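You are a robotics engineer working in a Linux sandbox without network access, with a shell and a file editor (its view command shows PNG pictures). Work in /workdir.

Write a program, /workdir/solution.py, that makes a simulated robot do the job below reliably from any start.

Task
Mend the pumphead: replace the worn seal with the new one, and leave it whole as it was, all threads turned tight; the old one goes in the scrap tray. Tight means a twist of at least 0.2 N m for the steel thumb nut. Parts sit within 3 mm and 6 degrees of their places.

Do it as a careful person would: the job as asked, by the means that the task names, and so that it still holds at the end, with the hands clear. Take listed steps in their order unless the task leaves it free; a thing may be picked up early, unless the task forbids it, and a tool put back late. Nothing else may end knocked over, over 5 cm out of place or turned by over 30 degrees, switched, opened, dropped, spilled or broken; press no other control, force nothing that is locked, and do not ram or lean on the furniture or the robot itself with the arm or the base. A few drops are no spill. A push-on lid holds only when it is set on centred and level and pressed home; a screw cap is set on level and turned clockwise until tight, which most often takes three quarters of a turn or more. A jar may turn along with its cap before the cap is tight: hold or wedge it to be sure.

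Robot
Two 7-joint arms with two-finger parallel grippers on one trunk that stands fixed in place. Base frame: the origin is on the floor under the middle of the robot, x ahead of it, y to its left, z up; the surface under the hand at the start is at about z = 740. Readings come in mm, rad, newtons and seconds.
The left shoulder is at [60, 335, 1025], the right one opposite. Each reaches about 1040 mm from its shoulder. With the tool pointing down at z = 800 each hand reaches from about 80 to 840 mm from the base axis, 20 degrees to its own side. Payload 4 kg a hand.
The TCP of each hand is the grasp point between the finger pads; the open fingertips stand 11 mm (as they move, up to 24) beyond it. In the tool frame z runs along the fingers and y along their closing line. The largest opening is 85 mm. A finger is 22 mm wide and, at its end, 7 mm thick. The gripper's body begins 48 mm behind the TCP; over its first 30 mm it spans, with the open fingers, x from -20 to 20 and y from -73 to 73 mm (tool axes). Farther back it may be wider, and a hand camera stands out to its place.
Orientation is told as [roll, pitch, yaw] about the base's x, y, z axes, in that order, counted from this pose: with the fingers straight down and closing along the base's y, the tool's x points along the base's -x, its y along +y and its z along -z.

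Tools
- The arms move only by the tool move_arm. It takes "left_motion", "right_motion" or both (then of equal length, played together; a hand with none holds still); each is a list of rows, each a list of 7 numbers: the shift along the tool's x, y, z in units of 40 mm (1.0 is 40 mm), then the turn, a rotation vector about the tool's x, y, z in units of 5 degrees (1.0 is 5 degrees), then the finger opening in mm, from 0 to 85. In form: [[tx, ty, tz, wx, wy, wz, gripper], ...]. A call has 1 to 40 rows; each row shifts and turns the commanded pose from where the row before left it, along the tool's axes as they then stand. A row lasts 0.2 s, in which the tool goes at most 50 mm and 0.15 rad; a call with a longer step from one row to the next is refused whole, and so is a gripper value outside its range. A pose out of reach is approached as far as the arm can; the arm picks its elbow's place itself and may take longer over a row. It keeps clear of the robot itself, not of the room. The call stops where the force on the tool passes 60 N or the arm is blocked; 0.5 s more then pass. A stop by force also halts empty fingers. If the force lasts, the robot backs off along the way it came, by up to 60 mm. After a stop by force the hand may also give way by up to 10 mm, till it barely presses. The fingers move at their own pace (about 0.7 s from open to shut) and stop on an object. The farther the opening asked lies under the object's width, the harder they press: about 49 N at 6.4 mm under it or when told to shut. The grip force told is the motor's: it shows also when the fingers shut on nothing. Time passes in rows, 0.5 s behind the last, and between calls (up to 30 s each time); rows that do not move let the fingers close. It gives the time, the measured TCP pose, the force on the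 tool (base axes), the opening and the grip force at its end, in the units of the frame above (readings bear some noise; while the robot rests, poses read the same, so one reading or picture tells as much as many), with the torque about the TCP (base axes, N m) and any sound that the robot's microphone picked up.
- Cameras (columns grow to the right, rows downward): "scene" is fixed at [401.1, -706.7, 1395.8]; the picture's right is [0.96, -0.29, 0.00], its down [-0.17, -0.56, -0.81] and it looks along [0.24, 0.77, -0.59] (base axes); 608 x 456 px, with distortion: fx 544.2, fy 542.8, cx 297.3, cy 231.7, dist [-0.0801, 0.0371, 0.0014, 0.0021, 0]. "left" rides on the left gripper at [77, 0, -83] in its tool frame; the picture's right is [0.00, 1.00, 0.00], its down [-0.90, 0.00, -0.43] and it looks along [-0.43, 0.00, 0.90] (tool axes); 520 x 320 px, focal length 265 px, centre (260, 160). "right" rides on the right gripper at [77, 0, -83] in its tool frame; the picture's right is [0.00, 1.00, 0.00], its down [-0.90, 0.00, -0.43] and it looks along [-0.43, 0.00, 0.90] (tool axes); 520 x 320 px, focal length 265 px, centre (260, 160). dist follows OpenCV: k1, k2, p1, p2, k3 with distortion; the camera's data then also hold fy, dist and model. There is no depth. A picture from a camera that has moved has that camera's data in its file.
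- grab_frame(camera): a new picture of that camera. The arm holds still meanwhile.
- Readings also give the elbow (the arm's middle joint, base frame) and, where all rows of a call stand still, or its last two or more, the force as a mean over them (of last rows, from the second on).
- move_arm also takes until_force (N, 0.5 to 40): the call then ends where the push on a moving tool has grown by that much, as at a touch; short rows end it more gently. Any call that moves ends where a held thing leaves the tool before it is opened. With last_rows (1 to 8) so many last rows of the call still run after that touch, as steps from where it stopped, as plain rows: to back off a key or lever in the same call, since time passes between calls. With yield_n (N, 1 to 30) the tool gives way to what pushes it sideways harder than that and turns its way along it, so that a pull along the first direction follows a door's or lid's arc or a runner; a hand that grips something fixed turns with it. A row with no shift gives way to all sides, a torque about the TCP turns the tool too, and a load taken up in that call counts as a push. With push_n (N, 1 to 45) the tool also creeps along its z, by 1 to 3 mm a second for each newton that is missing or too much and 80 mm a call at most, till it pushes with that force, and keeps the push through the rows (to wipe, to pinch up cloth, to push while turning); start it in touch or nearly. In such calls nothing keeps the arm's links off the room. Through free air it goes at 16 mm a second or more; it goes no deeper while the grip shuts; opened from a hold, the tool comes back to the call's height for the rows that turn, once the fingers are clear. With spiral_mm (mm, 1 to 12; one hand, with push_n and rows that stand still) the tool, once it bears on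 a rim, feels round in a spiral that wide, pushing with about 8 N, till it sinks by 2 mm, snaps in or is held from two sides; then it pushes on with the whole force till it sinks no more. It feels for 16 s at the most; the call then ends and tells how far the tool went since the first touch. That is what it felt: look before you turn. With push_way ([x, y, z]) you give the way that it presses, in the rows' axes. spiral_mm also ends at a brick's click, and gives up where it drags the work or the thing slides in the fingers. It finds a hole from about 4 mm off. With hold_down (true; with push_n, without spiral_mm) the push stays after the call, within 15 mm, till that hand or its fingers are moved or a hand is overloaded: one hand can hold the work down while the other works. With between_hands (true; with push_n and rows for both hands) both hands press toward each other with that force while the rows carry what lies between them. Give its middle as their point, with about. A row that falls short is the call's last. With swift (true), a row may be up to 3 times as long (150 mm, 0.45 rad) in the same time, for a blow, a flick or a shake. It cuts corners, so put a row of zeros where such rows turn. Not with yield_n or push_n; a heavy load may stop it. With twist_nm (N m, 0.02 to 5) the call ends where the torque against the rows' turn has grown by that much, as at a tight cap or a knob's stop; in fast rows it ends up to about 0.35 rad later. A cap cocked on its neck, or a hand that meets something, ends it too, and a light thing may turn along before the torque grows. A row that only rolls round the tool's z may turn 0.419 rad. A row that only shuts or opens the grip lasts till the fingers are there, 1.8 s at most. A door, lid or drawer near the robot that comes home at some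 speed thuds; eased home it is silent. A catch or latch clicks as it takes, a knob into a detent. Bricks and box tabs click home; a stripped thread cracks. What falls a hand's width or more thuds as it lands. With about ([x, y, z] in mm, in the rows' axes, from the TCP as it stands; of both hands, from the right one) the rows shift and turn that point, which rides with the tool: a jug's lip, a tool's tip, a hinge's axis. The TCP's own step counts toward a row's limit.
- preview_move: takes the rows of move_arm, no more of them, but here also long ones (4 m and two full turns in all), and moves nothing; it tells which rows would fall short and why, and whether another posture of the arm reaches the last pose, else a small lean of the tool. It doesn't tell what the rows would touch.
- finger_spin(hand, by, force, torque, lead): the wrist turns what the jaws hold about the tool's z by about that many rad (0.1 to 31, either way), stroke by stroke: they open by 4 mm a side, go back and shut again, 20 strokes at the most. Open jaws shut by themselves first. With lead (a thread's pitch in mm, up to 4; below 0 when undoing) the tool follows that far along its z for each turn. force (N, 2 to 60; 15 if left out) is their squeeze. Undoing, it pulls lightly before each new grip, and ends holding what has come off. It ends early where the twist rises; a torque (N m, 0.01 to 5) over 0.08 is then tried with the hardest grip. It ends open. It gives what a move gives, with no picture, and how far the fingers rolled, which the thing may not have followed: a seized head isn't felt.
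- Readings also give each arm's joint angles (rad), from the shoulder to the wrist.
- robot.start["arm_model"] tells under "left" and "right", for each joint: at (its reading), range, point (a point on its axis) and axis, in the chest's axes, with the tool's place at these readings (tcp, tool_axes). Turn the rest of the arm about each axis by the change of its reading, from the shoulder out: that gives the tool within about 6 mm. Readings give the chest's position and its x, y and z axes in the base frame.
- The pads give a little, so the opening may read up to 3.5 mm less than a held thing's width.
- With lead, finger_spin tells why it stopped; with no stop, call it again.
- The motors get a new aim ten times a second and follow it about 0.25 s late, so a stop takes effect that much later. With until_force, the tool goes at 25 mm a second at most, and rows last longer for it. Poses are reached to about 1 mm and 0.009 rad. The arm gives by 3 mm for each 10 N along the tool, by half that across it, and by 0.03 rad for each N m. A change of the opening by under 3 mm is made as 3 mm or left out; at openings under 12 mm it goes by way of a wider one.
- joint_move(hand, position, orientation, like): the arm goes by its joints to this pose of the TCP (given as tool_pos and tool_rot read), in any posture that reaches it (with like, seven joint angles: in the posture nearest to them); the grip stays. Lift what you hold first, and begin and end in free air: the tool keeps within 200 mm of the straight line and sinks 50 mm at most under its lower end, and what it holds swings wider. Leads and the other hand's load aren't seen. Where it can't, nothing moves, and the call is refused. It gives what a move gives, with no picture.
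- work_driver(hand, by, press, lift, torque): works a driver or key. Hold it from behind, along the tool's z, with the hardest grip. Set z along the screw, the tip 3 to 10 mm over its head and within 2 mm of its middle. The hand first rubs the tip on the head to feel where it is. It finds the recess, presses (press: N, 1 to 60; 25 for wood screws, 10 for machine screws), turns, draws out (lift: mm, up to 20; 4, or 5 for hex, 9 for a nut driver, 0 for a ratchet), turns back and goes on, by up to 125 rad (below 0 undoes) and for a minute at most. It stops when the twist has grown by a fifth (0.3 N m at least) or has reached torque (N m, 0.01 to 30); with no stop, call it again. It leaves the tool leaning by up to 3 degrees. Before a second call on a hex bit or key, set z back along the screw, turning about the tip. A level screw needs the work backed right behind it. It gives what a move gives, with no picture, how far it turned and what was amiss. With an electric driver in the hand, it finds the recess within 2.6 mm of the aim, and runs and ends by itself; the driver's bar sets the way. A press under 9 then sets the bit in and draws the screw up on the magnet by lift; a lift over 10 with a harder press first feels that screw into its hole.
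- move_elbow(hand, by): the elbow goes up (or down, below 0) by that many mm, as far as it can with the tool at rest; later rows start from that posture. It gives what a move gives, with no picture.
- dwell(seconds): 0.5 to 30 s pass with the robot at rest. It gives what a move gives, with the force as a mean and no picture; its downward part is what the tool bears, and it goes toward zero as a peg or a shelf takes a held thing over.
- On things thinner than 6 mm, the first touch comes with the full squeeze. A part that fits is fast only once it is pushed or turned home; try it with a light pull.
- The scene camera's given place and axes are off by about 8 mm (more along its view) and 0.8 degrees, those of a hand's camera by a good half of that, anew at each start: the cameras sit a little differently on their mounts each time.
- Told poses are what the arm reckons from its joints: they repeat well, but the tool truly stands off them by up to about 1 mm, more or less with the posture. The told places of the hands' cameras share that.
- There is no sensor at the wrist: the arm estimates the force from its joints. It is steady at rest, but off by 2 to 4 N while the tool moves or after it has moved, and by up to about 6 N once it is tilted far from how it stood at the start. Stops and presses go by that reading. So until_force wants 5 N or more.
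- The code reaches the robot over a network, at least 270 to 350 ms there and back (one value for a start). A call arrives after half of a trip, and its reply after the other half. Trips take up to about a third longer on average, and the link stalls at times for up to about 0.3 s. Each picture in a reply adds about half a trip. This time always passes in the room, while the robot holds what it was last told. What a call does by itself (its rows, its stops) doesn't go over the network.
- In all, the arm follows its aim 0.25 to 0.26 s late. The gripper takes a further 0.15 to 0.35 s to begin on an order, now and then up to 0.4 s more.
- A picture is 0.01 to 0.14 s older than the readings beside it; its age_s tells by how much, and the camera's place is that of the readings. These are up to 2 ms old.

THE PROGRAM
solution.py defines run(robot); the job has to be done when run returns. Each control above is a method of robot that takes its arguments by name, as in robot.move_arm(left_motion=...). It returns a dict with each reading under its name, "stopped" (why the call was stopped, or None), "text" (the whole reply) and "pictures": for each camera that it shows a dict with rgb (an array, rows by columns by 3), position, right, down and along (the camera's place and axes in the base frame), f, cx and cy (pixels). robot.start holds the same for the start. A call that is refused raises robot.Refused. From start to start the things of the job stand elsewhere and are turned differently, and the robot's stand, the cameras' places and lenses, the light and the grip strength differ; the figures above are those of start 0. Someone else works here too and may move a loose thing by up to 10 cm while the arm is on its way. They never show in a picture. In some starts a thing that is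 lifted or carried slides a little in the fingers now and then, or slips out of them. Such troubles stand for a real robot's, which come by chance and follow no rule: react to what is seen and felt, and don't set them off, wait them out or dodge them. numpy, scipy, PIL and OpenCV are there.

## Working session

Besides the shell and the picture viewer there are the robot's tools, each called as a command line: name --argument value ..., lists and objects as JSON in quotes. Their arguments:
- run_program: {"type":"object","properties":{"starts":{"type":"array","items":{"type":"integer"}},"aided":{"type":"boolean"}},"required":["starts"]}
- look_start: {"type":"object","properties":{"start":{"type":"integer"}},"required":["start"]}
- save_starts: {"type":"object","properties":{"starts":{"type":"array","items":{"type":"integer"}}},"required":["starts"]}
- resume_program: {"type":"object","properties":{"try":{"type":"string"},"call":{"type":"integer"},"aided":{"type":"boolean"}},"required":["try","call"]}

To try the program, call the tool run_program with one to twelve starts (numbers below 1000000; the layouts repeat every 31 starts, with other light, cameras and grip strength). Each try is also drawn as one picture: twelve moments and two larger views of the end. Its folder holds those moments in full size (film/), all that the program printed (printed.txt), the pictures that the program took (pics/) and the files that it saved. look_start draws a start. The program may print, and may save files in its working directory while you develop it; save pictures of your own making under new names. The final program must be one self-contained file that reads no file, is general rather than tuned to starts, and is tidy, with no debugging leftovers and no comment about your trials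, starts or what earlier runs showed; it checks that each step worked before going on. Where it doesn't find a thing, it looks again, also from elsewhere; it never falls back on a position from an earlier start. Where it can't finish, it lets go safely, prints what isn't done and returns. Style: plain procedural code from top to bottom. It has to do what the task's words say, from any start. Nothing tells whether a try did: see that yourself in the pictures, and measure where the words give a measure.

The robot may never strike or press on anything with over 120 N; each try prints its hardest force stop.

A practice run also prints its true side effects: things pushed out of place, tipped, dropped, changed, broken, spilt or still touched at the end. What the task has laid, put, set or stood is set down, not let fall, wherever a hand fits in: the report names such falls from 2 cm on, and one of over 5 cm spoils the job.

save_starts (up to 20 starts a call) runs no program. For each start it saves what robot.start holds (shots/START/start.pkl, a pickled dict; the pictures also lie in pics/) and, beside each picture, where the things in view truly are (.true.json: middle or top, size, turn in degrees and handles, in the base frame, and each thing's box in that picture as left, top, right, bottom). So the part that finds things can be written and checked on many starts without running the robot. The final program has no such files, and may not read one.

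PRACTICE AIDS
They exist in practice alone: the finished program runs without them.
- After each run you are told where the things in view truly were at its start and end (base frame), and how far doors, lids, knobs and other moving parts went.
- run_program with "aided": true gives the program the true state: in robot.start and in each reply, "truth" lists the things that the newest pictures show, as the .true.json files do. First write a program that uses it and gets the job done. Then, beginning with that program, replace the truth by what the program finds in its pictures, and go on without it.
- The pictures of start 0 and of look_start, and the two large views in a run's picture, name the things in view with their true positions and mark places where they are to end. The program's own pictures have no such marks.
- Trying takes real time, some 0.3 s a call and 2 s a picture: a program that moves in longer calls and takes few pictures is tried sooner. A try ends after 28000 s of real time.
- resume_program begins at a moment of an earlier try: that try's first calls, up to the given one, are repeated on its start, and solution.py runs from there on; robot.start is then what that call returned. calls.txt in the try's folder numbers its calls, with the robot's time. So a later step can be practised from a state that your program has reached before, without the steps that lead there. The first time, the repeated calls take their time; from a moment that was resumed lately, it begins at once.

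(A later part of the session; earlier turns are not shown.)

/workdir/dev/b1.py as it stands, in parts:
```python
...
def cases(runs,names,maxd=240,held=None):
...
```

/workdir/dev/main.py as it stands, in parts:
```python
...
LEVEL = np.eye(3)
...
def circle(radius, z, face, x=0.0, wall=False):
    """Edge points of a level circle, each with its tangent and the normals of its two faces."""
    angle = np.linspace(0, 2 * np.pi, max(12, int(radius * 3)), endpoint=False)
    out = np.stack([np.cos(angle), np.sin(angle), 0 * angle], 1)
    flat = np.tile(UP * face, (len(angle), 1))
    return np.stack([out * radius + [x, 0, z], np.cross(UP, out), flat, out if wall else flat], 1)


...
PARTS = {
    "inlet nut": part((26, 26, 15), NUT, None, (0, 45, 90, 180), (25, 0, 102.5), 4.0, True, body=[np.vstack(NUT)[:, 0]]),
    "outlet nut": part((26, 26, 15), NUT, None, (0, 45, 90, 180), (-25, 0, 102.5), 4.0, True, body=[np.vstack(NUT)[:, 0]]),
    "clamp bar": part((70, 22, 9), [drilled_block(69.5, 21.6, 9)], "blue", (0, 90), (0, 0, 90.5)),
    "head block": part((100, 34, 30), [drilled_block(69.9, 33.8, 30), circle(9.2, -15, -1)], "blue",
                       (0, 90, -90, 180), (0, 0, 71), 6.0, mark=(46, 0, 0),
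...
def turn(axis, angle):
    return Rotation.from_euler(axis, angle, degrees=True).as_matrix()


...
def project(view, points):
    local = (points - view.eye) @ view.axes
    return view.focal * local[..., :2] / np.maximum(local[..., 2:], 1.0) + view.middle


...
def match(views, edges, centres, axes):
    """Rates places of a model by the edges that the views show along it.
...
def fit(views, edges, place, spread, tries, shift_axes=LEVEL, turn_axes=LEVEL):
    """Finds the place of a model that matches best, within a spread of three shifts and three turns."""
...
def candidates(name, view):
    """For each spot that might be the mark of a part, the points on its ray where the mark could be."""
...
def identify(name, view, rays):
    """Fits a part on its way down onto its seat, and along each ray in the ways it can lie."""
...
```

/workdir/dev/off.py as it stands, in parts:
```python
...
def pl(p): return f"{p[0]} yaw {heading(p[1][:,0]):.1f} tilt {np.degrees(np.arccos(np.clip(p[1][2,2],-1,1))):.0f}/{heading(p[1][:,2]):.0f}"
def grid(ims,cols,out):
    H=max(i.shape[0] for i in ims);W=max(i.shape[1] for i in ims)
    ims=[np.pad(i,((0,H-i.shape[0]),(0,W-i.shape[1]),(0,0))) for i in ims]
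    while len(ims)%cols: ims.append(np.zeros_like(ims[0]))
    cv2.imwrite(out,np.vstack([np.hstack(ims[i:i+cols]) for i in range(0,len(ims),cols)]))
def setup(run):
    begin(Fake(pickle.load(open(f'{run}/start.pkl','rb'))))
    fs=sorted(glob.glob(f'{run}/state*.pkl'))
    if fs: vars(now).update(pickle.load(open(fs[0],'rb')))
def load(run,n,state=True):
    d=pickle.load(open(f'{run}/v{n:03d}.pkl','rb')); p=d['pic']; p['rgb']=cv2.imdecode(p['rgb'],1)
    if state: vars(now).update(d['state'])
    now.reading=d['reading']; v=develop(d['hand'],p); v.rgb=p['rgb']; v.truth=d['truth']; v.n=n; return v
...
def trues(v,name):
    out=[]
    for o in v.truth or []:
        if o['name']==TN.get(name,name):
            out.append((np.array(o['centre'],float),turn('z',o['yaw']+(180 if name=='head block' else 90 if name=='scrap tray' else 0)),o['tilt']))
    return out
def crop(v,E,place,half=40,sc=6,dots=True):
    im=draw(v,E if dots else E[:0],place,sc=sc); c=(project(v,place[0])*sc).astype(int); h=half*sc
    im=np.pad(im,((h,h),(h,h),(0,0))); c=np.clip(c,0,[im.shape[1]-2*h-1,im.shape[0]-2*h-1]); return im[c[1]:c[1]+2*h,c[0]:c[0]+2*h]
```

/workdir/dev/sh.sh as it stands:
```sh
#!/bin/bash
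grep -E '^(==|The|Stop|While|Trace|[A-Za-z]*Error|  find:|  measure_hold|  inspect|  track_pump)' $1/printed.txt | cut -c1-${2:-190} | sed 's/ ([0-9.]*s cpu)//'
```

```bash
cd /workdir && f=runs/021_start17/printed.txt; n=$(grep -n "did not close" $f | head -1 | cut -d: -f1); sed -n "$((n-14)),$((n+12))p" $f | grep -v "fit: spread" | cut -c1-240| sed 's/ ([0-9.]*s cpu)//'; echo; f=runs/021_start13/printed.txt; n=$(grep -n "did not close" $f | head -1 | cut -d: -f1); sed -n "$((n-14)),$((n+2))p" $f | grep -v "fit: spread" | cut -c1-240| sed 's/ ([0-9.]*s cpu)//'
```

```text
   [244] 643s r n=12 p=[430.7 -90.7 870.1] r=[ -0.3   0.1 -59.3] j7=0.94 F=[-0.8  0.5 -0.5] Tz=-0.03 o=60.8 g=0.0   
   [245] picture right
  find: head block [430.9 -91.1 754.7] yaw 90.4 tilt 0/0 TRUE [431. -91. 755.] yaw -90.0 tilt 0 err [-0.1 -0.1 -0.3]
  plan_grasp: head block left cost 0.06 pose [430.9 -91.1 771.8  90.4   0.    0. ] off [ 0.   0.  17.1] lean 0 facing 0 tip 0
  plan_grasp: head block right cost 0.06 pose [430.9 -91.1 771.8 -89.6   0.    0. ] off [ 0.   0.  17.1] lean 0 facing 180 tip 0
  plan_release: head block left seat [687.6   1.5 827.8  90.    0.    0. ]
  plan_release: head block right seat [688.1   0.5 827.8 -89.6   0.    0. ]
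   [246] 646s r n=5 p=[431.1 -90.8 797.5] r=[ -0.4   0.  -89.7] j7=0.42 F=[-1.6 -2.1  0.1] Tz=0.03 o=49.6 g=0.1   
   [247] 647s r n=2 p=[431.3 -91.  798. ] r=[ -0.3   0.1 -89.6] j7=0.42 F=[-1.6 -2.   0.3] Tz=0.03 o=49.6 g=0.1   
   [248] 650s r n=11 p=[431.1 -91.  772.1] r=[  0.1   0.  -89.6] j7=0.37 F=[-0.4 -1.   1.8] Tz=0.11 o=49.6 g=0.0 {'until_force': 7.0}  
  lower: 0.3
   [249] 652s r n=2 p=[430.9 -91.  772.7] r=[  0.2   0.  -89.6] j7=0.37 F=[-1.  -1.2  0.8] Tz=0.03 o=0.0 g=28.3   
   [250] 654s r n=2 p=[430.9 -91.  772.8] r=[  0.2   0.  -89.6] j7=0.37 F=[-0.9 -1.1  0.8] Tz=0.03 o=49.9 g=0.0   
The head block: the fingers did not close on it.
   [251] 655s r n=2 p=[430.3 -91.8 800.2] r=[  0.2   0.  -89.6] j7=0.41 F=[ 1.4 -0.9 -0.2] Tz=-0.1 o=49.9 g=0.0   
   [252] 656s r n=2 p=[430.9 -91.4 870. ] r=[  0.1   0.2 -89.1] j7=0.51 F=[-0.3 -0.1 -1.5] Tz=-0.08 o=60.2 g=0.1   
   [253] picture right
  identify: head block points 2 q=0.54 g=0.225 [352.5 -51.4 755. ] yaw 97.6 tilt 0/0; q=0.40 g=0.205 [352.4 -51.4 754.9] yaw 97.7 tilt 180/8; q=0.08 g=0.107 [362.  -47.6 774.4] yaw 97.5 tilt 90/8
   [254] 665s r n=3 p=[352.4 -51.5 870.8] r=[  0.2   0.1 -88.6] j7=0.32 F=[ 0.6 -0.6 -1.5] Tz=0.01 o=60.2 g=0.1   
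   [255] picture right
  identify: head block points 1 q=0.54 g=0.225 [352.5 -51.4 755.1] yaw 97.5 tilt 0/0; q=0.39 g=0.205 [352.4 -51.5 754.7] yaw 97.6 tilt 180/8; q=0.10 g=0.064 [348.2 -51.3 749. ] yaw 97.5 tilt 90/7
  identify: head block points 1 q=0.51 g=0.235 [352.6 -50.6 754.9] yaw 97.3 tilt 0/0; q=0.39 g=0.214 [352.6 -50.7 754.9] yaw 97.2 tilt 180/7; q=0.05 g=0.104 [353.5 -50.1 773.5] yaw 97.4 tilt 90/7
  inspect: head block True from [352.5 -51.4 755. ] yaw 97.6 tilt 0/0
  find: head block [352.6 -51.  754.9] yaw 97.4 tilt 0/0 TRUE [353. -50. 755.] yaw -83.0 tilt 0 err [-0.4 -1.  -0.1]

  inspect: head block True from [ 661.7 -105.7  851.6] yaw 90.5 tilt 0/0
  find: head block [641.9 -97.6 817.7] yaw 87.8 tilt 92/178 TRUE [ 639. -100.  811.] yaw -89.0 tilt 0 err [2.9 2.4 6.7]
  plan_grasp: head block left cost 2.92 pose [642.  -94.6 835.   87.6 -10.    0. ] off [ 0.   0.  17.5] lean -15 facing 0 tip -90
  plan_grasp: head block right cost 1.07 pose [641.9 -97.6 835.2 -92.4   0.    0. ] off [ 0.   0.  17.5] lean 5 facing 180 tip -90
  plan_release: head block left aside [ 431.3 -102.1  778.3  -44.9  -14.7   57. ]
  plan_release: head block right aside [ 444.6 -114.   776.9 -164.9    4.7  -57. ]
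   [215] 758s r n=12 p=[641.7 -97.2 875.2] r=[  0.2  -0.3 -92.2] j7=0.79 F=[ 1.9  1.8 -1.2] Tz=0.16 o=46.4 g=0.1   
   [216] 759s r n=1 p=[641.6 -98.1 866.5] r=[  0.2  -0.3 -92.4] j7=0.78 F=[1.1 1.7 0. ] Tz=0.2 o=46.4 g=0.1   
   [217] 760s r n=2 p=[641.5 -97.9 867. ] r=[  0.2  -0.3 -92.3] j7=0.78 F=[ 1.   1.7 -0.1] Tz=0.2 o=46.4 g=0.1   
   [218] 764s r n=13 p=[641.7 -97.6 834.9] r=[ -0.1   0.3 -92.3] j7=0.78 F=[-0.3  2.   0.1] Tz=0.41 o=46.4 g=0.3 {'until_force': 7.0}  
  lower: -0.3
   [219] 766s r n=2 p=[638.7 -96.7 835.5] r=[ -0.5   0.3 -92. ] j7=0.78 F=[-2.7  1.6  0.5] Tz=0.48 o=33.7 g=49.0   
   [220] 768s r n=2 p=[638.7 -96.7 835.5] r=[ -0.5   0.3 -92. ] j7=0.78 F=[ 2.1  1.7 -0.6] Tz=0.25 o=46.4 g=0.1   
The head block: the fingers did not close on it.
   [221] 770s r n=3 p=[641.9 -97.8 869. ] r=[  0.    0.2 -92.5] j7=0.79 F=[ 0.6  1.4 -1.7] Tz=0.02 o=46.4 g=0.0   
   [222] 771s r n=2 p=[641.7 -98.  932.3] r=[  0.1   0.2 -90.3] j7=0.87 F=[ 1.   1.7 -1.8] Tz=0.2 o=60.5 g=0.0   
```

```bash
cd /workdir && for s in 1 13 6; do f=runs/021_start$s/printed.txt; n=$(grep -n "== head block -> aside" $f | cut -d: -f1); sed -n "$n,$((n+9))p" $f | cut -c1-170| sed 's/ ([0-9.]*s cpu)//'; done; for s in 6 25; do f=runs/021_start$s/printed.txt; for n in $(grep -n "did not go down" $f | cut -d: -f1); do sed -n "$((n-11)),$((n))p" $f | grep -v "fit: spread\|plan_rel" | cut -c1-210 | sed 's/ ([0-9.]*s cpu)//'; done; done
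```

```text
== head block -> aside at call 182, 474s
   [183] 476s l n=2 p=[579.7 150.4 875.5] r=[-0.1  0.2 92.9] j7=1.10 F=[-0.2 -0.1 -1.6] Tz=0.02 o=59.8 g=0.0   
   [184] 478s l n=5 p=[688.7  49.3 924.8] r=[-0.2 -0.1 88.1] j7=1.15 F=[-1.4  1.   1.2] Tz=0.14 o=59.8 g=0.0   
   [185] picture left
  fit: spread (0.3, 0.3, 0, 0, 0, 0.2) q=0.33 g=0.289 [688.3  48.5 739.5] yaw 89.8 tilt 0/0
  fit: spread (8, 8, 0, 0, 0, 6) q=0.33 g=0.289 [688.3  48.5 739.5] yaw 89.8 tilt 0/0
  track_pump: [688.4  49.3 739.5] yaw 89.6 tilt 0/0 TRUE [([688.0, 50.0, 789.0], -90.0)]
  fit: spread (4, 4, 0, 0, 0, 5) q=0.41 g=0.174 [688.4  49.  810.5] yaw 89.5 tilt 0/0
   [186] 483s l n=14 p=[689.3  49.1 920.4] r=[-0.2  0.  -9.1] j7=2.81 F=[-2.8  0.1 -0.6] Tz=0.0 o=85.3 g=0.1   
   [187] picture left
== head block -> aside at call 185, 476s
   [186] 480s l n=14 p=[ 380.6  430.5 1050.1] r=[ 0.   0.1 59.8] j7=2.03 F=[ 0.5 -0.9 -0.7] Tz=-0.12 o=60.5 g=0.1   
   [187] 483s r n=13 p=[638.7 -99.7 925.3] r=[  0.2  -0.2 -60.7] j7=1.33 F=[ 1.3  1.  -0.5] Tz=0.12 o=59.6 g=0.1   
   [188] picture right
  fit: spread (0.3, 0.3, 0, 0, 0, 0.2) q=0.31 g=0.232 [638.6 -99.7 739.3] yaw 90.3 tilt 0/0
  fit: spread (8, 8, 0, 0, 0, 6) q=0.31 g=0.231 [638.6 -99.7 739.3] yaw 90.2 tilt 0/0
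  track_pump: [638.8 -99.6 739.3] yaw 90.1 tilt 0/0 TRUE [([638.0, -100.0, 789.0], -90.0)]
  fit: spread (4, 4, 0, 0, 0, 5) q=0.38 g=0.172 [638.7 -99.8 810.3] yaw 89.7 tilt 0/0
  find: head block [638.7 -99.8 810.3] yaw 89.7 tilt 0/0 TRUE [ 638. -100.  811.] yaw -90.0 tilt 0 err [ 0.7  0.2 -0.7]
  plan_grasp: head block left cost 1.06 pose [636.7 -98.6 827.4  90.1   0.    0. ] off [ 0.   0.  17.1] lean 0 facing 0 tip 0
== head block -> aside at call 214, 615s
   [215] 617s r n=2 p=[ 539.7 -220.4  876.4] r=[-0.2  0.2 90.4] j7=-1.81 F=[ 0.   0.3 -0.3] Tz=-0.09 o=59.7 g=0.0   
   [216] 619s r n=5 p=[ 638.5 -100.1  926.2] r=[ 0.2 -0.2 89.9] j7=-1.96 F=[-1.3  1.1  0.9] Tz=-0.11 o=59.7 g=0.1   
   [217] picture right
  fit: spread (0.3, 0.3, 0, 0, 0, 0.2) q=0.22 g=0.213 [ 638.9 -100.2  740.3] yaw 89.9 tilt 0/0
  fit: spread (8, 8, 0, 0, 0, 6) q=0.22 g=0.213 [ 638.9 -100.3  740.3] yaw 89.9 tilt 0/0
  track_pump: [ 638.6 -100.1  740.3] yaw 89.8 tilt 0/0 TRUE [([638.0, -100.0, 789.0], -90.0)]
  fit: spread (4, 4, 0, 0, 0, 5) q=0.34 g=0.137 [ 639.  -100.   811.3] yaw 89.3 tilt 0/0
   [218] 629s r n=40 p=[ 639.  -100.3  922.3] r=[ 0.3 -0.2  6.3] j7=2.48 F=[-1.5  1.5 -0.3] Tz=0.01 o=85.2 g=0.0   
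   [219] picture right
  track_pump: [ 638.6 -100.1  740.3] yaw 89.8 tilt 0/0 TRUE [([638.0, -100.0, 789.0], -90.0)]
   [289] 1028s r n=1 p=[637.2 -93.7 882.6] r=[  0.3   0.  -75.2] j7=1.05 F=[-1.2  1.  -2.1] Tz=-0.02 o=17.7 g=42.3   
   [290] 1032s r n=24 p=[637.  -94.4 842.4] r=[  0.2   0.  -75.2] j7=1.02 F=[-3.   0.7  1. ] Tz=-0.09 o=17.7 g=43.2 {'until_force': 7.0} STOP stopped in row 19 (right hand): the force on the tool changed by as 
  lower: 12.2
   [291] 1036s r n=2 p=[636.8 -94.5 831.2] r=[  0.1  -0.6 -75.2] j7=1.01 F=[-1.9  0.8  0.9] Tz=0.01 o=17.7 g=42.7 {'push_n': 10, 'spiral_mm': 4} STOP stopped in row 2 (right hand): it sank and bears again, or i
   [292] 1037s r n=4 p=[637.  -94.3 846.8] r=[  0.1  -0.5 -75.2] j7=1.02 F=[-2.6  0.8 -2.1] Tz=-0.09 o=17.7 g=43.3   
   [293] 1039s r n=10 p=[636.9 -94.3 841.9] r=[  0.1  -0.6 -75.3] j7=1.02 F=[-1.5  0.3  0.1] Tz=-0.04 o=17.7 g=42.8 {'until_force': 7.0} STOP stopped in row 5 (right hand): the force on the tool changed by as m
  lower: 11.7
The new seal: it did not go down onto its seat.
  track_pump: [ 638.6 -100.1  740.3] yaw 89.8 tilt 0/0 TRUE [([638.0, -100.0, 789.0], -90.0)]
   [329] 1121s r n=1 p=[ 638.5 -100.   884.5] r=[  0.    0.  -75.2] j7=1.07 F=[-0.7  2.4 -1.8] Tz=-0.08 o=17.2 g=42.9   
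   [330] 1125s r n=24 p=[638.5 -99.9 842.7] r=[  0.    0.  -75.2] j7=1.05 F=[-1.7  1.1 -0.1] Tz=-0.05 o=17.2 g=43.0 {'until_force': 7.0} STOP stopped in row 19 (right hand): the force on the tool changed by as 
  lower: 12.5
   [331] 1133s r n=2 p=[ 637.2 -100.8  832.4] r=[  1.2   0.8 -75. ] j7=1.04 F=[-2.1  1.3 -0.3] Tz=-0.09 o=17.2 g=42.8 {'push_n': 10, 'spiral_mm': 4} STOP stopped in row 2 (right hand): it sank and bears again, 
   [332] 1134s r n=4 p=[ 636.7 -101.3  847.8] r=[  1.2   0.8 -75. ] j7=1.05 F=[-3.1  0.1 -2.3] Tz=-0.12 o=17.2 g=43.0   
   [333] 1136s r n=10 p=[ 637.7 -100.7  837.6] r=[  0.7   0.6 -75. ] j7=1.05 F=[ 1.2  1.  -1.3] Tz=-0.02 o=17.2 g=43.2 {'until_force': 7.0} STOP stopped in row 6 (right hand): the force on the tool changed by a
  lower: 7.4
The new seal: it did not go down onto its seat.
  track_pump: [688.1 -99.9 739.8] yaw 89.8 tilt 0/0 TRUE [([688.0, -100.0, 789.0], -90.0)]
   [476] 1197s r n=1 p=[688.4 -74.  883.8] r=[   0.    -0.2 -105.3] j7=0.78 F=[-0.7  1.6 -1.9] Tz=0.02 o=25.2 g=42.7   
   [477] 1199s r n=9 p=[688.2 -74.6 872.6] r=[   0.    -0.2 -105.3] j7=0.77 F=[-0.1  0.9 -1.5] Tz=-0.06 o=25.2 g=43.2 {'until_force': 7.0} STOP stopped in row 8 (right hand): the force on the tool changed by as
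  lower: 4.0
   [478] 1217s r n=2 p=[687.1 -75.3 866.7] r=[   1.1    0.9 -104.8] j7=0.77 F=[14.   2.5  5.6] Tz=-0.16 o=25.2 g=43.4 {'push_n': 10, 'spiral_mm': 4}  ['the right tool went since the first touch: [-0.5, -0.3, -1
   [479] 1218s r n=4 p=[678.8 -74.  875.6] r=[   0.2    0.4 -104.8] j7=0.76 F=[ 0.2 -1.1 -1.2] Tz=-0.26 o=25.2 g=42.8   
   [480] 1220s r n=7 p=[681.  -74.6 873.8] r=[   0.2    0.4 -104.8] j7=0.77 F=[-0.7  3.   2.5] Tz=-0.18 o=25.2 g=43.4 {'until_force': 7.0} STOP stopped in row 5 (right hand): the force on the tool changed by as
  lower: 5.2
The inlet nut: it did not go down onto its seat.
```

```bash
cd /workdir && f=runs/021_start25/printed.txt; n=$(grep -n "did not go down" $f | cut -d: -f1); sed -n "$((n-24)),$((n+30))p" $f | grep -v "plan_rel" | cut -c1-330 | sed 's/ ([0-9.]*s cpu)//'; grep -h -A1 "lower:" runs/021_*/printed.txt | head -0; grep -h "spiral" runs/02*/printed.txt runs/019*/printed.txt | sed 's/.*spiral_mm.: 4}//' | cut -c1-260
```

```text
   [468] 1181s r n=13 p=[589.  -70.7 790. ] r=[   0.1   -0.1 -150.1] j7=-0.14 F=[ 2.4  2.9 -0.9] Tz=0.06 o=42.3 g=0.0   
   [469] 1182s r n=1 p=[590.2 -71.  787.8] r=[   0.     0.  -150.2] j7=-0.14 F=[ 1.7  1.4 -0.8] Tz=-0.1 o=42.3 g=0.1   
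   [470] 1184s r n=2 p=[590.1 -71.  787.9] r=[   0.     0.  -150.2] j7=-0.14 F=[ 1.6  1.4 -0.8] Tz=-0.1 o=42.3 g=0.1   
   [471] 1186s r n=9 p=[589.5 -70.9 767. ] r=[   0.    -0.1 -150.2] j7=-0.14 F=[-0.7  0.8  1.2] Tz=-0.09 o=42.3 g=0.0 {'until_force': 7.0}  
  lower: -0.1
   [472] 1188s r n=2 p=[589.4 -70.9 767.2] r=[   0.     0.  -150.2] j7=-0.14 F=[-0.7  0.8  1.2] Tz=-0.08 o=25.2 g=42.5   
   [473] 1192s r n=15 p=[589.8 -70.3 884.3] r=[   0.     0.  -150.2] j7=-0.10 F=[ 0.2  0.7 -0.5] Tz=-0.28 o=25.2 g=42.5   
   [474] 1194s r n=7 p=[687.4 -74.5 883.4] r=[  -0.1   -0.2 -105.3] j7=0.78 F=[-0.5  0.8 -1.8] Tz=-0.03 o=25.2 g=42.4   
   [475] picture right
  fit: spread (2.5, 1.5, 0, 0, 0, 0) q=0.31 g=0.093 [687.9 -75.8 863.6] yaw -105.3 tilt 0/41
  fit: spread (9, 1.5, 7, 0, 25, 0) q=0.34 g=0.103 [688.2 -74.7 864.8] yaw -105.3 tilt 3/-103
  measure_hold: inlet nut off [-1.1  0.  19.8] lean 0.0 TRUE [688. -74. 865.] yaw -30.0 tilt 0 err [-0.9 -1.6 -1.4]
  fit: spread (0.3, 0.3, 0, 0, 0, 0.2) q=0.36 g=0.194 [688.3 -99.5 739.8] yaw 90.0 tilt 0/0
  fit: spread (8, 8, 0, 0, 0, 6) q=0.36 g=0.194 [688.3 -99.5 739.8] yaw 90.0 tilt 0/0
  track_pump: [688.1 -99.9 739.8] yaw 89.8 tilt 0/0 TRUE [([688.0, -100.0, 789.0], -90.0)]
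   [476] 1197s r n=1 p=[688.4 -74.  883.8] r=[   0.    -0.2 -105.3] j7=0.78 F=[-0.7  1.6 -1.9] Tz=0.02 o=25.2 g=42.7   
   [477] 1199s r n=9 p=[688.2 -74.6 872.6] r=[   0.    -0.2 -105.3] j7=0.77 F=[-0.1  0.9 -1.5] Tz=-0.06 o=25.2 g=43.2 {'until_force': 7.0} STOP stopped in row 8 (right hand): the force on the tool changed by as muc 
  lower: 4.0
   [478] 1217s r n=2 p=[687.1 -75.3 866.7] r=[   1.1    0.9 -104.8] j7=0.77 F=[14.   2.5  5.6] Tz=-0.16 o=25.2 g=43.4 {'push_n': 10, 'spiral_mm': 4}  ['the right tool went since the first touch: [-0.5, -0.3, -1.4]']
   [479] 1218s r n=4 p=[678.8 -74.  875.6] r=[   0.2    0.4 -104.8] j7=0.76 F=[ 0.2 -1.1 -1.2] Tz=-0.26 o=25.2 g=42.8   
   [480] 1220s r n=7 p=[681.  -74.6 873.8] r=[   0.2    0.4 -104.8] j7=0.77 F=[-0.7  3.   2.5] Tz=-0.18 o=25.2 g=43.4 {'until_force': 7.0} STOP stopped in row 5 (right hand): the force on the tool changed by as muc 
  lower: 5.2
The inlet nut: it did not go down onto its seat.
   [481] 1221s r n=2 p=[679.9 -75.  881.9] r=[  -0.1    0.2 -104.8] j7=0.78 F=[ 0.5  0.4 -1.4] Tz=-0.17 o=25.2 g=42.9   
   [482] 1224s r n=7 p=[589.  -69.7 884.4] r=[ -0.3   0.2 -60.1] j7=1.33 F=[ 1.7  0.5 -0.3] Tz=-0.36 o=25.2 g=43.0   
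   [483] 1225s r n=5 p=[588.6 -68.8 795.7] r=[ -0.1  -0.1 -60.3] j7=1.28 F=[ 0.  -0.2 -0.9] Tz=0.02 o=25.2 g=43.2   
   [484] picture right
  fit: spread (2.5, 1.5, 0, 0, 0, 0) q=0.31 g=0.094 [589.5 -70.4 775.9] yaw -60.3 tilt 0/75
  fit: spread (9, 1.5, 7, 0, 25, 0) q=0.33 g=0.099 [589.  -69.4 777.1] yaw -60.3 tilt 1/-54
  measure_hold: inlet nut off [-1.8  0.  19.8] lean 0.0 TRUE [589. -69. 778.] yaw 14.0 tilt 1 err [ 0.5 -1.4 -2.1]
   [485] 1228s r n=1 p=[588.8 -69.1 796.1] r=[ -0.1  -0.1 -60.3] j7=1.28 F=[ 0.1 -0.2 -0.8] Tz=0.03 o=25.2 g=42.8   
   [486] 1232s r n=16 p=[588.8 -68.4 765.8] r=[ -0.1  -0.1 -60.3] j7=1.26 F=[ 0.9  1.9 -1.3] Tz=-0.1 o=25.2 g=42.5 {'until_force': 7.0} STOP stopped in row 16 (right hand): the force on the tool changed by as mu 
  lower: -1.3
   [487] 1233s r n=2 p=[588.9 -68.3 765.7] r=[ -0.1  -0.1 -60.3] j7=1.26 F=[ 1.2  2.2 -1.9] Tz=-0.11 o=42.0 g=0.1   
   [488] 1235s r n=2 p=[588.7 -68.4 791.2] r=[ -0.1   0.  -60.3] j7=1.28 F=[ 0.9 -0.1 -0.6] Tz=-0.07 o=42.0 g=0.0   
   [489] 1236s r n=1 p=[589.6 -69.8 825.4] r=[ -0.2  -0.1 -55.7] j7=1.37 F=[ 1.  -0.1  1. ] Tz=-0.3 o=59.8 g=0.1   
   [490] picture right
  fit: spread (4, 4, 0, 0, 0, 0) q=0.20 g=0.059 [588.4 -67.4 747.3] yaw -60.2 tilt 0/0
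  identify: inlet nut points 6 q=0.28 g=0.083 [592.2 -75.4 743.4] yaw -157.9 tilt 45/112; q=0.02 g=0.083 [658.7 -32.2 752.7] yaw 179.2 tilt 90/89; q=0.28 g=0.080 [585.8 -64.  757.1] yaw 0.0 tilt 0/0
   [491] 1246s r n=11 p=[593.  -75.1 820.8] r=[  -0.4    0.2 -126.2] j7=0.32 F=[-0.8  1.7 -1.8] Tz=-0.06 o=59.8 g=0.1   
   [492] picture right
  identify: inlet nut points 1 q=0.27 g=0.080 [585.6 -63.7 757.8] yaw 0.0 tilt 0/0; q=0.26 g=0.078 [589.7 -73.6 748. ] yaw -167.7 tilt 45/102; q=0.19 g=0.042 [591.9 -66.8 744.3] yaw -23.9 tilt 90/-114
  identify: inlet nut points 1 q=0.37 g=0.163 [587.9 -68.7 745.9] yaw 0.0 tilt 0/0; q=0.35 g=0.152 [585.2 -72.  748.2] yaw 140.4 tilt 45/50; q=0.29 g=0.117 [583.6 -73.  740.4] yaw 0.0 tilt 180/-90
  fit: spread (1, 1, 2, 4, 4, 2) q=0.36 g=0.125 [588.8 -68.6 747.8] yaw -168.4 tilt 8/95
  fit: spread (2, 2, 4, 0, 0, 2) q=0.32 g=0.107 [588.8 -67.8 748.1] yaw -165.7 tilt 0/0
  inspect: inlet nut False from [592.2 -75.4 743.4] yaw -157.9 tilt 45/112
   [493] 1258s r n=20 p=[590.1 -70.1 919.2] r=[ 0.1 -0.2 11.2] j7=2.48 F=[ 0.   0.1 -0.2] Tz=0.05 o=84.7 g=0.1   
   [494] picture right
  identify: inlet nut points 12 q=0.45 g=0.175 [590.2 -67.6 742. ] yaw 0.0 tilt 0/0; q=0.12 g=0.128 [650.2 -72.7 779.6] yaw 81.2 tilt 45/-9; q=0.07 g=0.123 [ 650.7 -124.3  778.3] yaw 97.4 tilt 45/7
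   [495] 1273s r n=3 p=[589.6 -67.9 819.1] r=[-0.1  0.1  4.6] j7=2.31 F=[ 1.2  0.5 -0.3] Tz=-0.08 o=59.8 g=0.1   
   [496] picture right
 STOP stopped in row 2 (right hand): it sank and bears again, or is held fro ['the right tool went since the first touch: [0.3, -2.8, -12.9]']
  ['the right tool went since the first touch: [-0.5, -0.3, -1.4]']
 STOP stopped in row 2 (left hand): it sank and bears again, or is held from ['the left tool went since the first touch: [-0.6, 0.6, -11.5]']
 STOP stopped in row 2 (left hand): it sank and bears again, or is held from ['the left tool went since the first touch: [-0.3, 0.4, -11.4]']
  ['the left tool went since the first touch: [-0.6, -0.3, -0.1]']
  ['the left tool went since the first touch: [-0.3, -0.1, -1.7]']
 STOP stopped in row 2 (left hand): it sank and bears again, or is held from ['the left tool went since the first touch: [-0.8, -0.1, -5.4]']
 STOP stopped in row 2 (left hand): it sank and bears again, or is held from ['the left tool went since the first touch: [-1.3, 0.1, 0.2]']
 STOP stopped in row 2 (left hand): it sank and bears again, or is held from ['the left tool went since the first touch: [-0.8, 0.0, -33.8]']
 STOP stopped in row 2 (left hand): it sank and bears again, or is held from ['the left tool went since the first touch: [-0.9, 0.8, -5.9]']
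 STOP stopped in row 2 (right hand): it sank and bears again, or is held fro ['the right tool went since the first touch: [-0.3, 0.0, -11.2]']
 STOP stopped in row 2 (right hand): it sank and bears again, or is held fro ['the right tool went since the first touch: [-1.1, -0.9, 0.2]']
 STOP stopped in row 2 (right hand): it sank and bears again, or is held fro ['the right tool went since the first touch: [-0.7, -0.3, -11.1]']
 STOP stopped in row 2 (right hand): it sank and bears again, or is held fro ['the right tool went since the first touch: [-0.7, -0.6, -5.7]']
```

```bash
cd /workdir && cat > dev/lows.py <<'E'
import sys,re,collections
S=collections.defaultdict(list)
for run in sys.argv[1:]:
    step=None;mode=None;seq=[]
    for l in open(run+'/printed.txt'):
        m=re.match(r'  plan_release: (.*?) (left|right) (seat|aside|tray)',l)
        if m: step=(m.group(1).replace('inlet ','').replace('outlet ',''),m.group(3))
        if l.startswith('  measure_hold'): mode='put'; seq=[]
        if mode=='put':
            if l.startswith('  lower:'): seq.append(l.split()[1])
            elif 'spiral_mm' in l: seq.append('S'+('' if 'STOP' in l else '!'))
            elif seq and ('picture' in l or l.startswith('The') or 'twist_nm' in l):
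                S[step].append('>'.join(seq)); mode=None
for k,v in sorted(S.items()): print(k,' '.join(v))
E
python dev/lows.py runs/021_* runs/019_* runs/020_*
```

```text
('clamp bar', 'aside') 0.9 0.1 0.7 -0.3 0.4 0.7 0.6 0.0 0.3 -0.5 -0.1 0.1 0.0 0.6 0.4
('clamp bar', 'seat') 1.1>1.1 0.2>0.2 1.0>1.0 0.2>0.2 -0.0>-0.5 1.2>1.2 20.5>S!>0.1>0.1 0.3>0.2 0.5>0.5 0.5>0.5
('head block', 'aside') 1.5 0.0 0.9 1.2 0.2 0.0 0.8 2.1 0.7 0.6 0.0 0.0
('head block', 'seat') 0.1>0.1 0.3>0.2 0.1>-0.0 1.3>1.3 0.4>0.4 1.2>1.2 0.0>0.0 50.7>S>1.2>1.2 1.2>1.2 0.5>0.5 -0.4>-0.4
('new seal', 'aside') -0.2 0.9 0.7 0.4 1.0 2.1
('new seal', 'seat') -1.0>-1.1 -0.3>-0.5 0.2>0.1 0.6>0.4 0.6>0.4 13.0>S>-0.1>-0.1 12.0>S>11.2 11.4>S>0.1>0.0 12.8>S>2.1>1.9 12.2>S>11.7 12.5>S>7.4 11.3>S>0.3>0.2 0.7>-0.0
('nut', 'aside') 1.3 1.9 -3.0 -2.1 -1.0 0.5 0.8 1.3 1.6 -1.0 0.9 1.1 1.1 1.1 1.5 0.4 0.6 -1.3 1.7 2.1 0.6 0.6 0.7 1.2 1.5 0.6 0.9 0.4 0.7 1.0
('nut', 'seat') -0.5 -0.4 -0.8 -0.8 -0.8 -0.4 -1.0 -0.9 -1.3 -0.6 0.7 4.0>S!>5.2 -0.4 7.2>S!>-2.9 8.1>S>-0.3 -0.9 4.7>S>-1.2 4.8>S>-0.7 0.9 -0.7 -1.6
('worn seal', 'tray') -0.1 0.5 0.2 -0.3 -1.3 -0.0 0.2 -0.8 1.1 -0.1 0.3
```

```bash
cd /workdir && cat > /tmp/a.py <<'E'
import sys; sys.path.insert(0,'/workdir/dev')
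from off import *
run='runs/021_start25'; setup(run)
ims=[]
for n in (490,492,494,496):
    v=load(run,n)
    t=min(trues(v,'inlet nut'),key=lambda t:t[0][2])
    f=fit([v],PARTS['inlet nut'].edges,(t[0],LEVEL),(2,2,1,0,0,0),500)
    print(n,t[0],t[2],pl(f.place),f.quality,f.gain)
    ims+= [crop(v,PARTS['inlet nut'].edges,f.place,45,4,False),crop(v,PARTS['inlet nut'].edges,f.place,45,4)]
grid(ims,4,'/tmp/a.png')
E
python /tmp/a.py; bash dev/sh.sh runs/021_start25 150 | grep -v "track_pump\|measure_hold"
```

```text
490 [589. -68. 747.] 0 [588.9 -67.2 748.2] yaw 0.0 tilt 0/0 0.23879792 0.06319668
492 [589. -68. 747.] 0 [588.  -68.6 746. ] yaw 0.0 tilt 0/0 0.3709387 0.16257054
494 [589. -68. 747.] 0 [589.2 -67.9 745.4] yaw 0.0 tilt 0/0 0.43969637 0.1718192
496 [589. -68. 747.] 0 [589.8 -68.2 745.8] yaw 0.0 tilt 0/0 0.3996601 0.15377302
  inspect: scrap tray True from [ 529.1 -170.3  749.6] yaw 73.8 tilt 0/0
  find: scrap tray [ 528.9 -170.1  750.5] yaw 73.8 tilt 0/0 TRUE [ 529. -170.  751.] yaw 164.0 tilt 0 err [-0.1 -0.1 -0.5]
  inspect: new seal True from [615.2 184.7 753.6] yaw 0.0 tilt 0/0
  find: new seal [615.3 185.  752.5] yaw 10.5 tilt 0/0 TRUE [615. 185. 752.] yaw -51.0 tilt 0 err [0.3 0.  0.5]
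== inlet nut -> aside at call 50, 161s
  find: inlet nut [687.6 -75.6 842.3] yaw 89.8 tilt 0/0 TRUE [688. -75. 842.] yaw -90.0 tilt 0 err [-0.4 -0.6  0.3]
  find: inlet nut [590.  -70.6 747.3] yaw 14.8 tilt 0/0 TRUE [590. -70. 747.] yaw -74.0 tilt 0 err [ 0.  -0.6  0.3]
== outlet nut -> aside at call 111, 320s
  find: outlet nut [ 688.3 -124.8  842.3] yaw 89.8 tilt 0/0 TRUE [ 688. -125.  842.] yaw -90.0 tilt 0 err [0.3 0.2 0.3]
  inspect: outlet nut False from [ 687.7 -227.   751.8] yaw 0.0 tilt 0/0
  inspect: outlet nut True from [ 690.2 -229.3  747.5] yaw 0.0 tilt 0/0
  find: outlet nut [ 689.7 -229.2  748.3] yaw 0.1 tilt 0/0 TRUE [ 690. -229.  747.] yaw -131.0 tilt 0 err [-0.3 -0.2  1.3]
== clamp bar -> aside at call 181, 510s
  find: clamp bar [687.9 -99.7 830.3] yaw 89.8 tilt 0/0 TRUE [ 688. -100.  831.] yaw -90.0 tilt 0 err [-0.1  0.3 -0.7]
  find: clamp bar [520.8 -19.2 744.3] yaw 90.2 tilt 0/0 TRUE [521. -19. 744.] yaw -90.0 tilt 0 err [-0.2 -0.2  0.3]
== head block -> aside at call 198, 544s
  find: head block [687.8 -99.9 810.8] yaw 89.8 tilt 0/0 TRUE [ 688. -100.  811.] yaw -90.0 tilt 0 err [-0.2  0.1 -0.2]
  find: head block [ 620.6 -299.4  754.8] yaw 89.9 tilt 0/0 TRUE [ 621. -299.  755.] yaw -90.0 tilt 0 err [-0.4 -0.4 -0.2]
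== worn seal -> tray at call 215, 576s
  find: scrap tray [ 528.9 -170.   750.5] yaw 74.1 tilt 0/0 TRUE [ 529. -170.  751.] yaw 164.0 tilt 0 err [-0.1  0.  -0.5]
  find: worn seal [ 687.8 -100.3  808.3] yaw 89.8 tilt 0/0 TRUE [ 688. -100.  808.] yaw -90.0 tilt 0 err [-0.2 -0.3  0.3]
  find: scrap tray [ 529.  -169.6  750.5] yaw 73.8 tilt 0/0 TRUE [ 529. -170.  751.] yaw 164.0 tilt 0 err [ 0.   0.4 -0.5]
  find: worn seal [ 528.9 -169.8  748.3] yaw -45.2 tilt 0/0 TRUE [ 529. -170.  748.] yaw -45.0 tilt 0 err [-0.1  0.2  0.3]
== new seal -> seat at call 235, 608s
  find: new seal [615.5 185.2 752.5] yaw 10.5 tilt 0/0 TRUE [615. 185. 752.] yaw -51.0 tilt 0 err [0.5 0.2 0.5]
  find: new seal [471.1 179.7 744.3] yaw 60.5 tilt 0/0 TRUE [470. 179. 744.] yaw -50.0 tilt 0 err [1.1 0.7 0.3]
The new seal: it slipped out of the fingers.
  inspect: new seal True from [493.4 113.4 746.4] yaw 0.0 tilt 180/-90
  find: new seal [493.9 114.5 743.8] yaw -169.0 tilt 175/27 TRUE [493. 114. 744.] yaw 52.0 tilt 180 err [ 0.9  0.5 -0.2]
  inspect: new seal True from [452.6 110.7 741.8] yaw 103.8 tilt 90/14
  find: new seal [455.7 111.2 747.9] yaw 104.8 tilt 91/15 TRUE [456. 111. 749.] yaw 104.0 tilt 90 err [-0.3  0.2 -1.1]
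  inspect: new seal True from [437.  109.  747.9] yaw 0.0 tilt 0/0
  find: new seal [435.3 108.5 744.7] yaw 0.6 tilt 0/0 TRUE [435. 108. 744.] yaw 156.0 tilt 0 err [0.3 0.5 0.7]
  find: new seal [ 688.3 -100.   808.3] yaw 89.8 tilt 0/0 TRUE [688. -99. 808.] yaw 141.0 tilt 0 err [ 0.3 -1.   0.3]
== head block -> seat at call 313, 810s
  find: head block [ 620.5 -299.4  754.8] yaw 90.0 tilt 0/0 TRUE [ 621. -299.  755.] yaw -90.0 tilt 0 err [-0.5 -0.4 -0.2]
  find: head block [ 688.1 -100.4  810.8] yaw 89.7 tilt 0/0 TRUE [ 688. -100.  811.] yaw -90.0 tilt 0 err [ 0.1 -0.4 -0.2]
== clamp bar -> seat at call 330, 845s
  find: clamp bar [520.7 -19.4 744.3] yaw 90.3 tilt 0/0 TRUE [521. -19. 744.] yaw -90.0 tilt 0 err [-0.3 -0.4  0.3]
  find: clamp bar [688.5 -99.6 830.3] yaw 89.7 tilt 0/0 TRUE [ 688. -100.  831.] yaw -90.0 tilt 0 err [ 0.5  0.4 -0.7]
== outlet nut -> seat at call 347, 878s
  find: outlet nut [ 690.2 -229.   748.3] yaw 0.1 tilt 0/0 TRUE [ 690. -229.  747.] yaw -131.0 tilt 0 err [ 0.2 -0.   1.3]
  find: outlet nut [ 688.2 -124.5  842.3] yaw 89.8 tilt 0/0 TRUE [ 688. -125.  842.] yaw -136.0 tilt 0 err [0.2 0.5 0.3]
== inlet nut -> seat at call 447, 1084s
  inspect: inlet nut False from [590.2 -70.3 746.9] yaw 0.0 tilt 0/0
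  inspect: inlet nut False from [ 680.5 -124.1  849.6] yaw 0.0 tilt 0/0
  inspect: inlet nut True from [589.2 -70.8 746.1] yaw 0.0 tilt 0/0
  find: inlet nut [589.7 -70.6 747.3] yaw 8.9 tilt 0/0 TRUE [590. -70. 747.] yaw -74.0 tilt 0 err [-0.3 -0.6  0.3]
The inlet nut: it did not go down onto its seat.
  inspect: inlet nut False from [592.2 -75.4 743.4] yaw -157.9 tilt 45/112
  inspect: inlet nut False from [589.8 -68.2 745.8] yaw 0.0 tilt 0/0
  inspect: inlet nut False from [ 679.9 -123.4  850.4] yaw 0.0 tilt 0/0
  inspect: inlet nut True from [588.  -68.4 745.8] yaw 0.0 tilt 0/0
  find: inlet nut [588.8 -68.2 747.5] yaw 3.4 tilt 0/0 TRUE [589. -68. 747.] yaw 15.0 tilt 0 err [-0.2 -0.2  0.5]
  find: inlet nut [687.9 -75.2 842.3] yaw 89.8 tilt 0/0 TRUE [688. -75. 842.] yaw -39.0 tilt 0 err [-0.1 -0.2  0.3]
The seal is replaced, the nuts are tight and the worn seal lies in the scrap tray.
```

View /tmp/a.png

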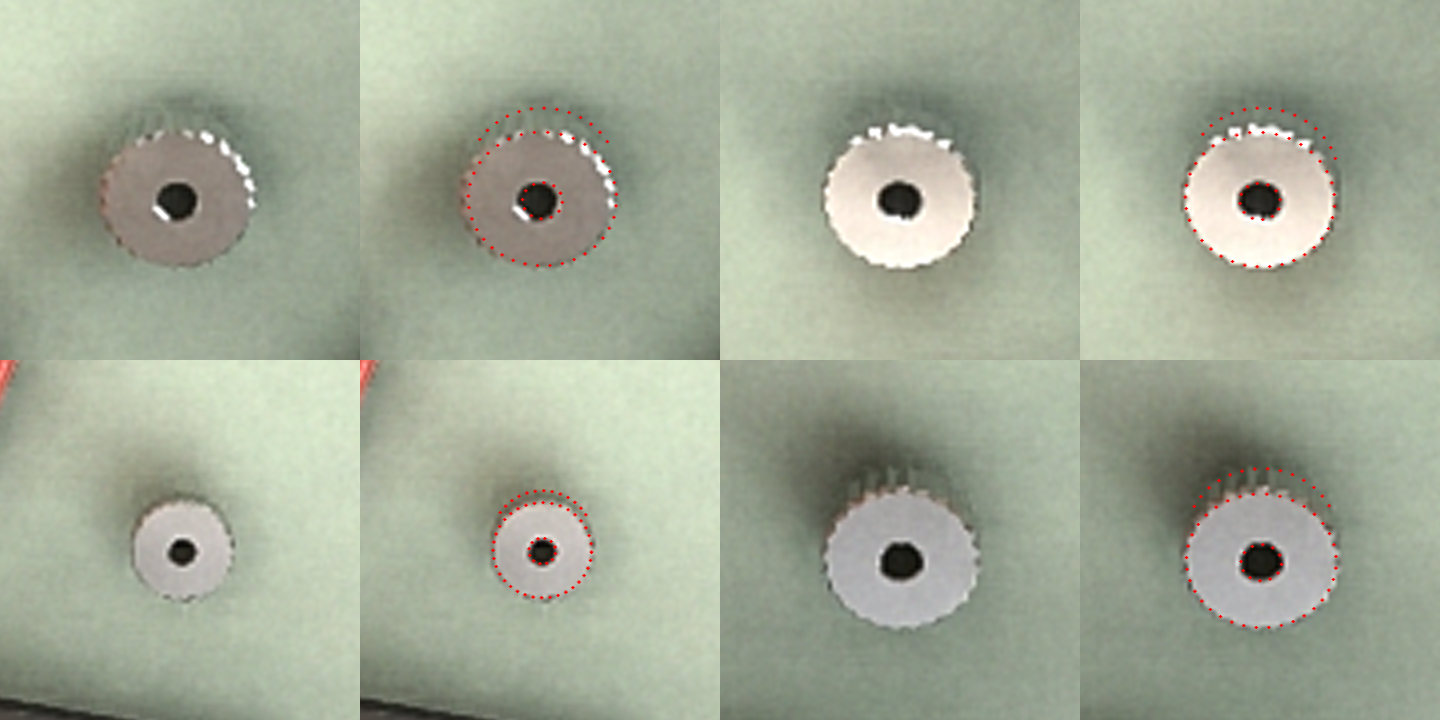

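```bash
cd /workdir && cat dev/b1.py | head -50; nproc
```

```text
# collects (view, name, true place) cases
from off import *
import os
def cases(runs,names,maxd=240,held=None):
    for run in runs:
        setup(run)
        for f in sorted(glob.glob(run+'/v*.pkl')):
            n=int(f[-7:-4]); d=pickle.load(open(f,'rb'))
            if not d['state']['mount'][d['hand']].any() or not d['truth']: continue
            v=None
            for name in names:
                h=d['state']['hold']; ish=bool(h and h.name.split()[-1]==name.split()[-1])
                if held is not None and held!=ish: continue
                v=v or load(run,n)
                for t in trues(v,name):
                    px=project(v,t[0]); dist=np.linalg.norm(t[0]-v.eye)
                    if ish and dist>130: continue
                    if not(40<px[0]<480 and 30<px[1]<260) or dist>maxd or t[2]>2: continue
                    if not sample(v,v.clear,t[0][None])[0,0]: continue
                    if name=='worn seal' and any(o['name']=='steel head block' and o['centre'][2]>800 and np.hypot(*(np.array(o['centre'])-t[0])[:2])<10 for o in v.truth): continue
                    yield os.path.basename(run),v,name,t
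if __name__=='__main__':
    runs=sorted(glob.glob('/workdir/runs/018*'))
    for name in ('inlet nut','clamp bar','head block','new seal','worn seal'):
      for held in (False,True):
        R=[]
        for run,v,_,t in cases(runs,[name],held=held):
            E=PARTS[name].edges
            a=fit([v],E,t[:2],(3,3,0,0,0,0 if PARTS[name].round else 3),500)
            b=fit([v],E,t[:2],(6,6,8,0,0,0 if PARTS[name].round else 3),4000)
            R.append([a.quality,a.gain,np.linalg.norm(a.place[0]-t[0]),b.place[0][2]-t[0][2]])
        R=np.array(R)
        if len(R): print(name,held,len(R),'q',np.round(np.percentile(R[:,0],[0,10,50,90]),2).tolist(),'err',np.percentile(R[:,2],[50,90,100]),'dz',np.percentile(R[:,3],[0,10,50,90,100]))
2
```

```bash
cd /workdir && cat > /tmp/b3.py <<'E'
import sys; sys.path.insert(0,'/workdir/dev')
from b1 import *
def dense(r,z,f,n,wall=False):
    return np.vstack([circle(r,z,f,wall=wall)@turn('z',30*k/n).T for k in range(n)])
def model(n,r,low=1):
    return np.vstack([dense(3.3,7.5,1,n),circle(r,7.5,1,wall=True),circle(12.9,-1.5,-1,wall=True)[::low],circle(7,-7.5,-1),dense(3.2,-7.5,-1,n)])
V={'cur':model(1,12.2),'h2':model(2,12.2),'h3':model(3,12.2),'h2r':model(2,12.6),'h2r9':model(2,12.9),'h2l':model(2,12.6,2)}
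runs=sorted(glob.glob('/workdir/runs/021*'))
runs=[r for r in runs if glob.glob(r+'/state*')]
R={k:[] for k in V}; F={k:[] for k in V}; c=0; seen=set()
for run,v,name,t in cases(runs,['inlet nut'],held=False):
    if t[0][2]>800: continue
    c+=1
    if c%3: continue
    for k,E in V.items():
        a=fit([v],E,t[:2],(3,3,1,0,0,0),300)
        R[k].append([a.quality,a.gain*len(E)/(E[:,2,2]>0).sum(),np.linalg.norm((a.place[0]-t[0])[:2])])
    if c%12==0:
        T=[x[0] for x in trues(v,'inlet nut')]
        rays=[r for r in candidates('inlet nut',v) if min(np.linalg.norm(project(v,r[0])-project(v,x)) for x in T)>30][:3]
        for k,E in V.items():
            PARTS['inlet nut'].edges=E
            fs=[f for f in identify('inlet nut',v,[r[:1] for r in rays]) if f.quality>.2 and min(np.linalg.norm(project(v,f.place[0])-project(v,x)) for x in T)>20]
            F[k].append(fs[0].gain*len(E)/(E[:,2,2]>0).sum() if fs else 0)
np.set_printoptions(precision=3)
for k in V:
    r=np.array(R[k]); print(k,len(r),len(V[k]),'q',np.percentile(r[:,0],[0,5,20,50]),'g',np.percentile(r[:,1],[0,5,20,50]),'err',np.percentile(r[:,2],[50,90,100]),'false',np.sort(F[k])[-4:])
E
time python /tmp/b3.py
```

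```text
cur 55 119 q [0.212 0.255 0.331 0.44 ] g [0.141 0.185 0.309 0.442] err [1.094 1.834 2.433] false [0.    0.122 0.144 0.209]
h2 55 143 q [0.247 0.28  0.379 0.482] g [0.19  0.219 0.354 0.466] err [1.242 2.004 2.467] false [0.122 0.126 0.126 0.223]
h3 55 167 q [0.26  0.312 0.419 0.518] g [0.21  0.256 0.385 0.493] err [1.215 2.147 2.717] false [0.085 0.15  0.162 0.202]
h2r 55 144 q [0.27  0.298 0.362 0.458] g [0.236 0.245 0.336 0.447] err [1.394 2.437 3.166] false [0.121 0.13  0.142 0.225]
h2r9 55 145 q [0.315 0.321 0.36  0.431] g [0.249 0.264 0.314 0.391] err [1.386 2.65  3.91 ] false [0.12  0.125 0.13  0.215]
h2l 55 125 q [0.276 0.324 0.403 0.5  ] g [0.2   0.25  0.335 0.429] err [1.328 2.437 3.363] false [0.132 0.136 0.145 0.147]
real	5m22.912s
user	5m7.317s
sys	0m1.165s
```

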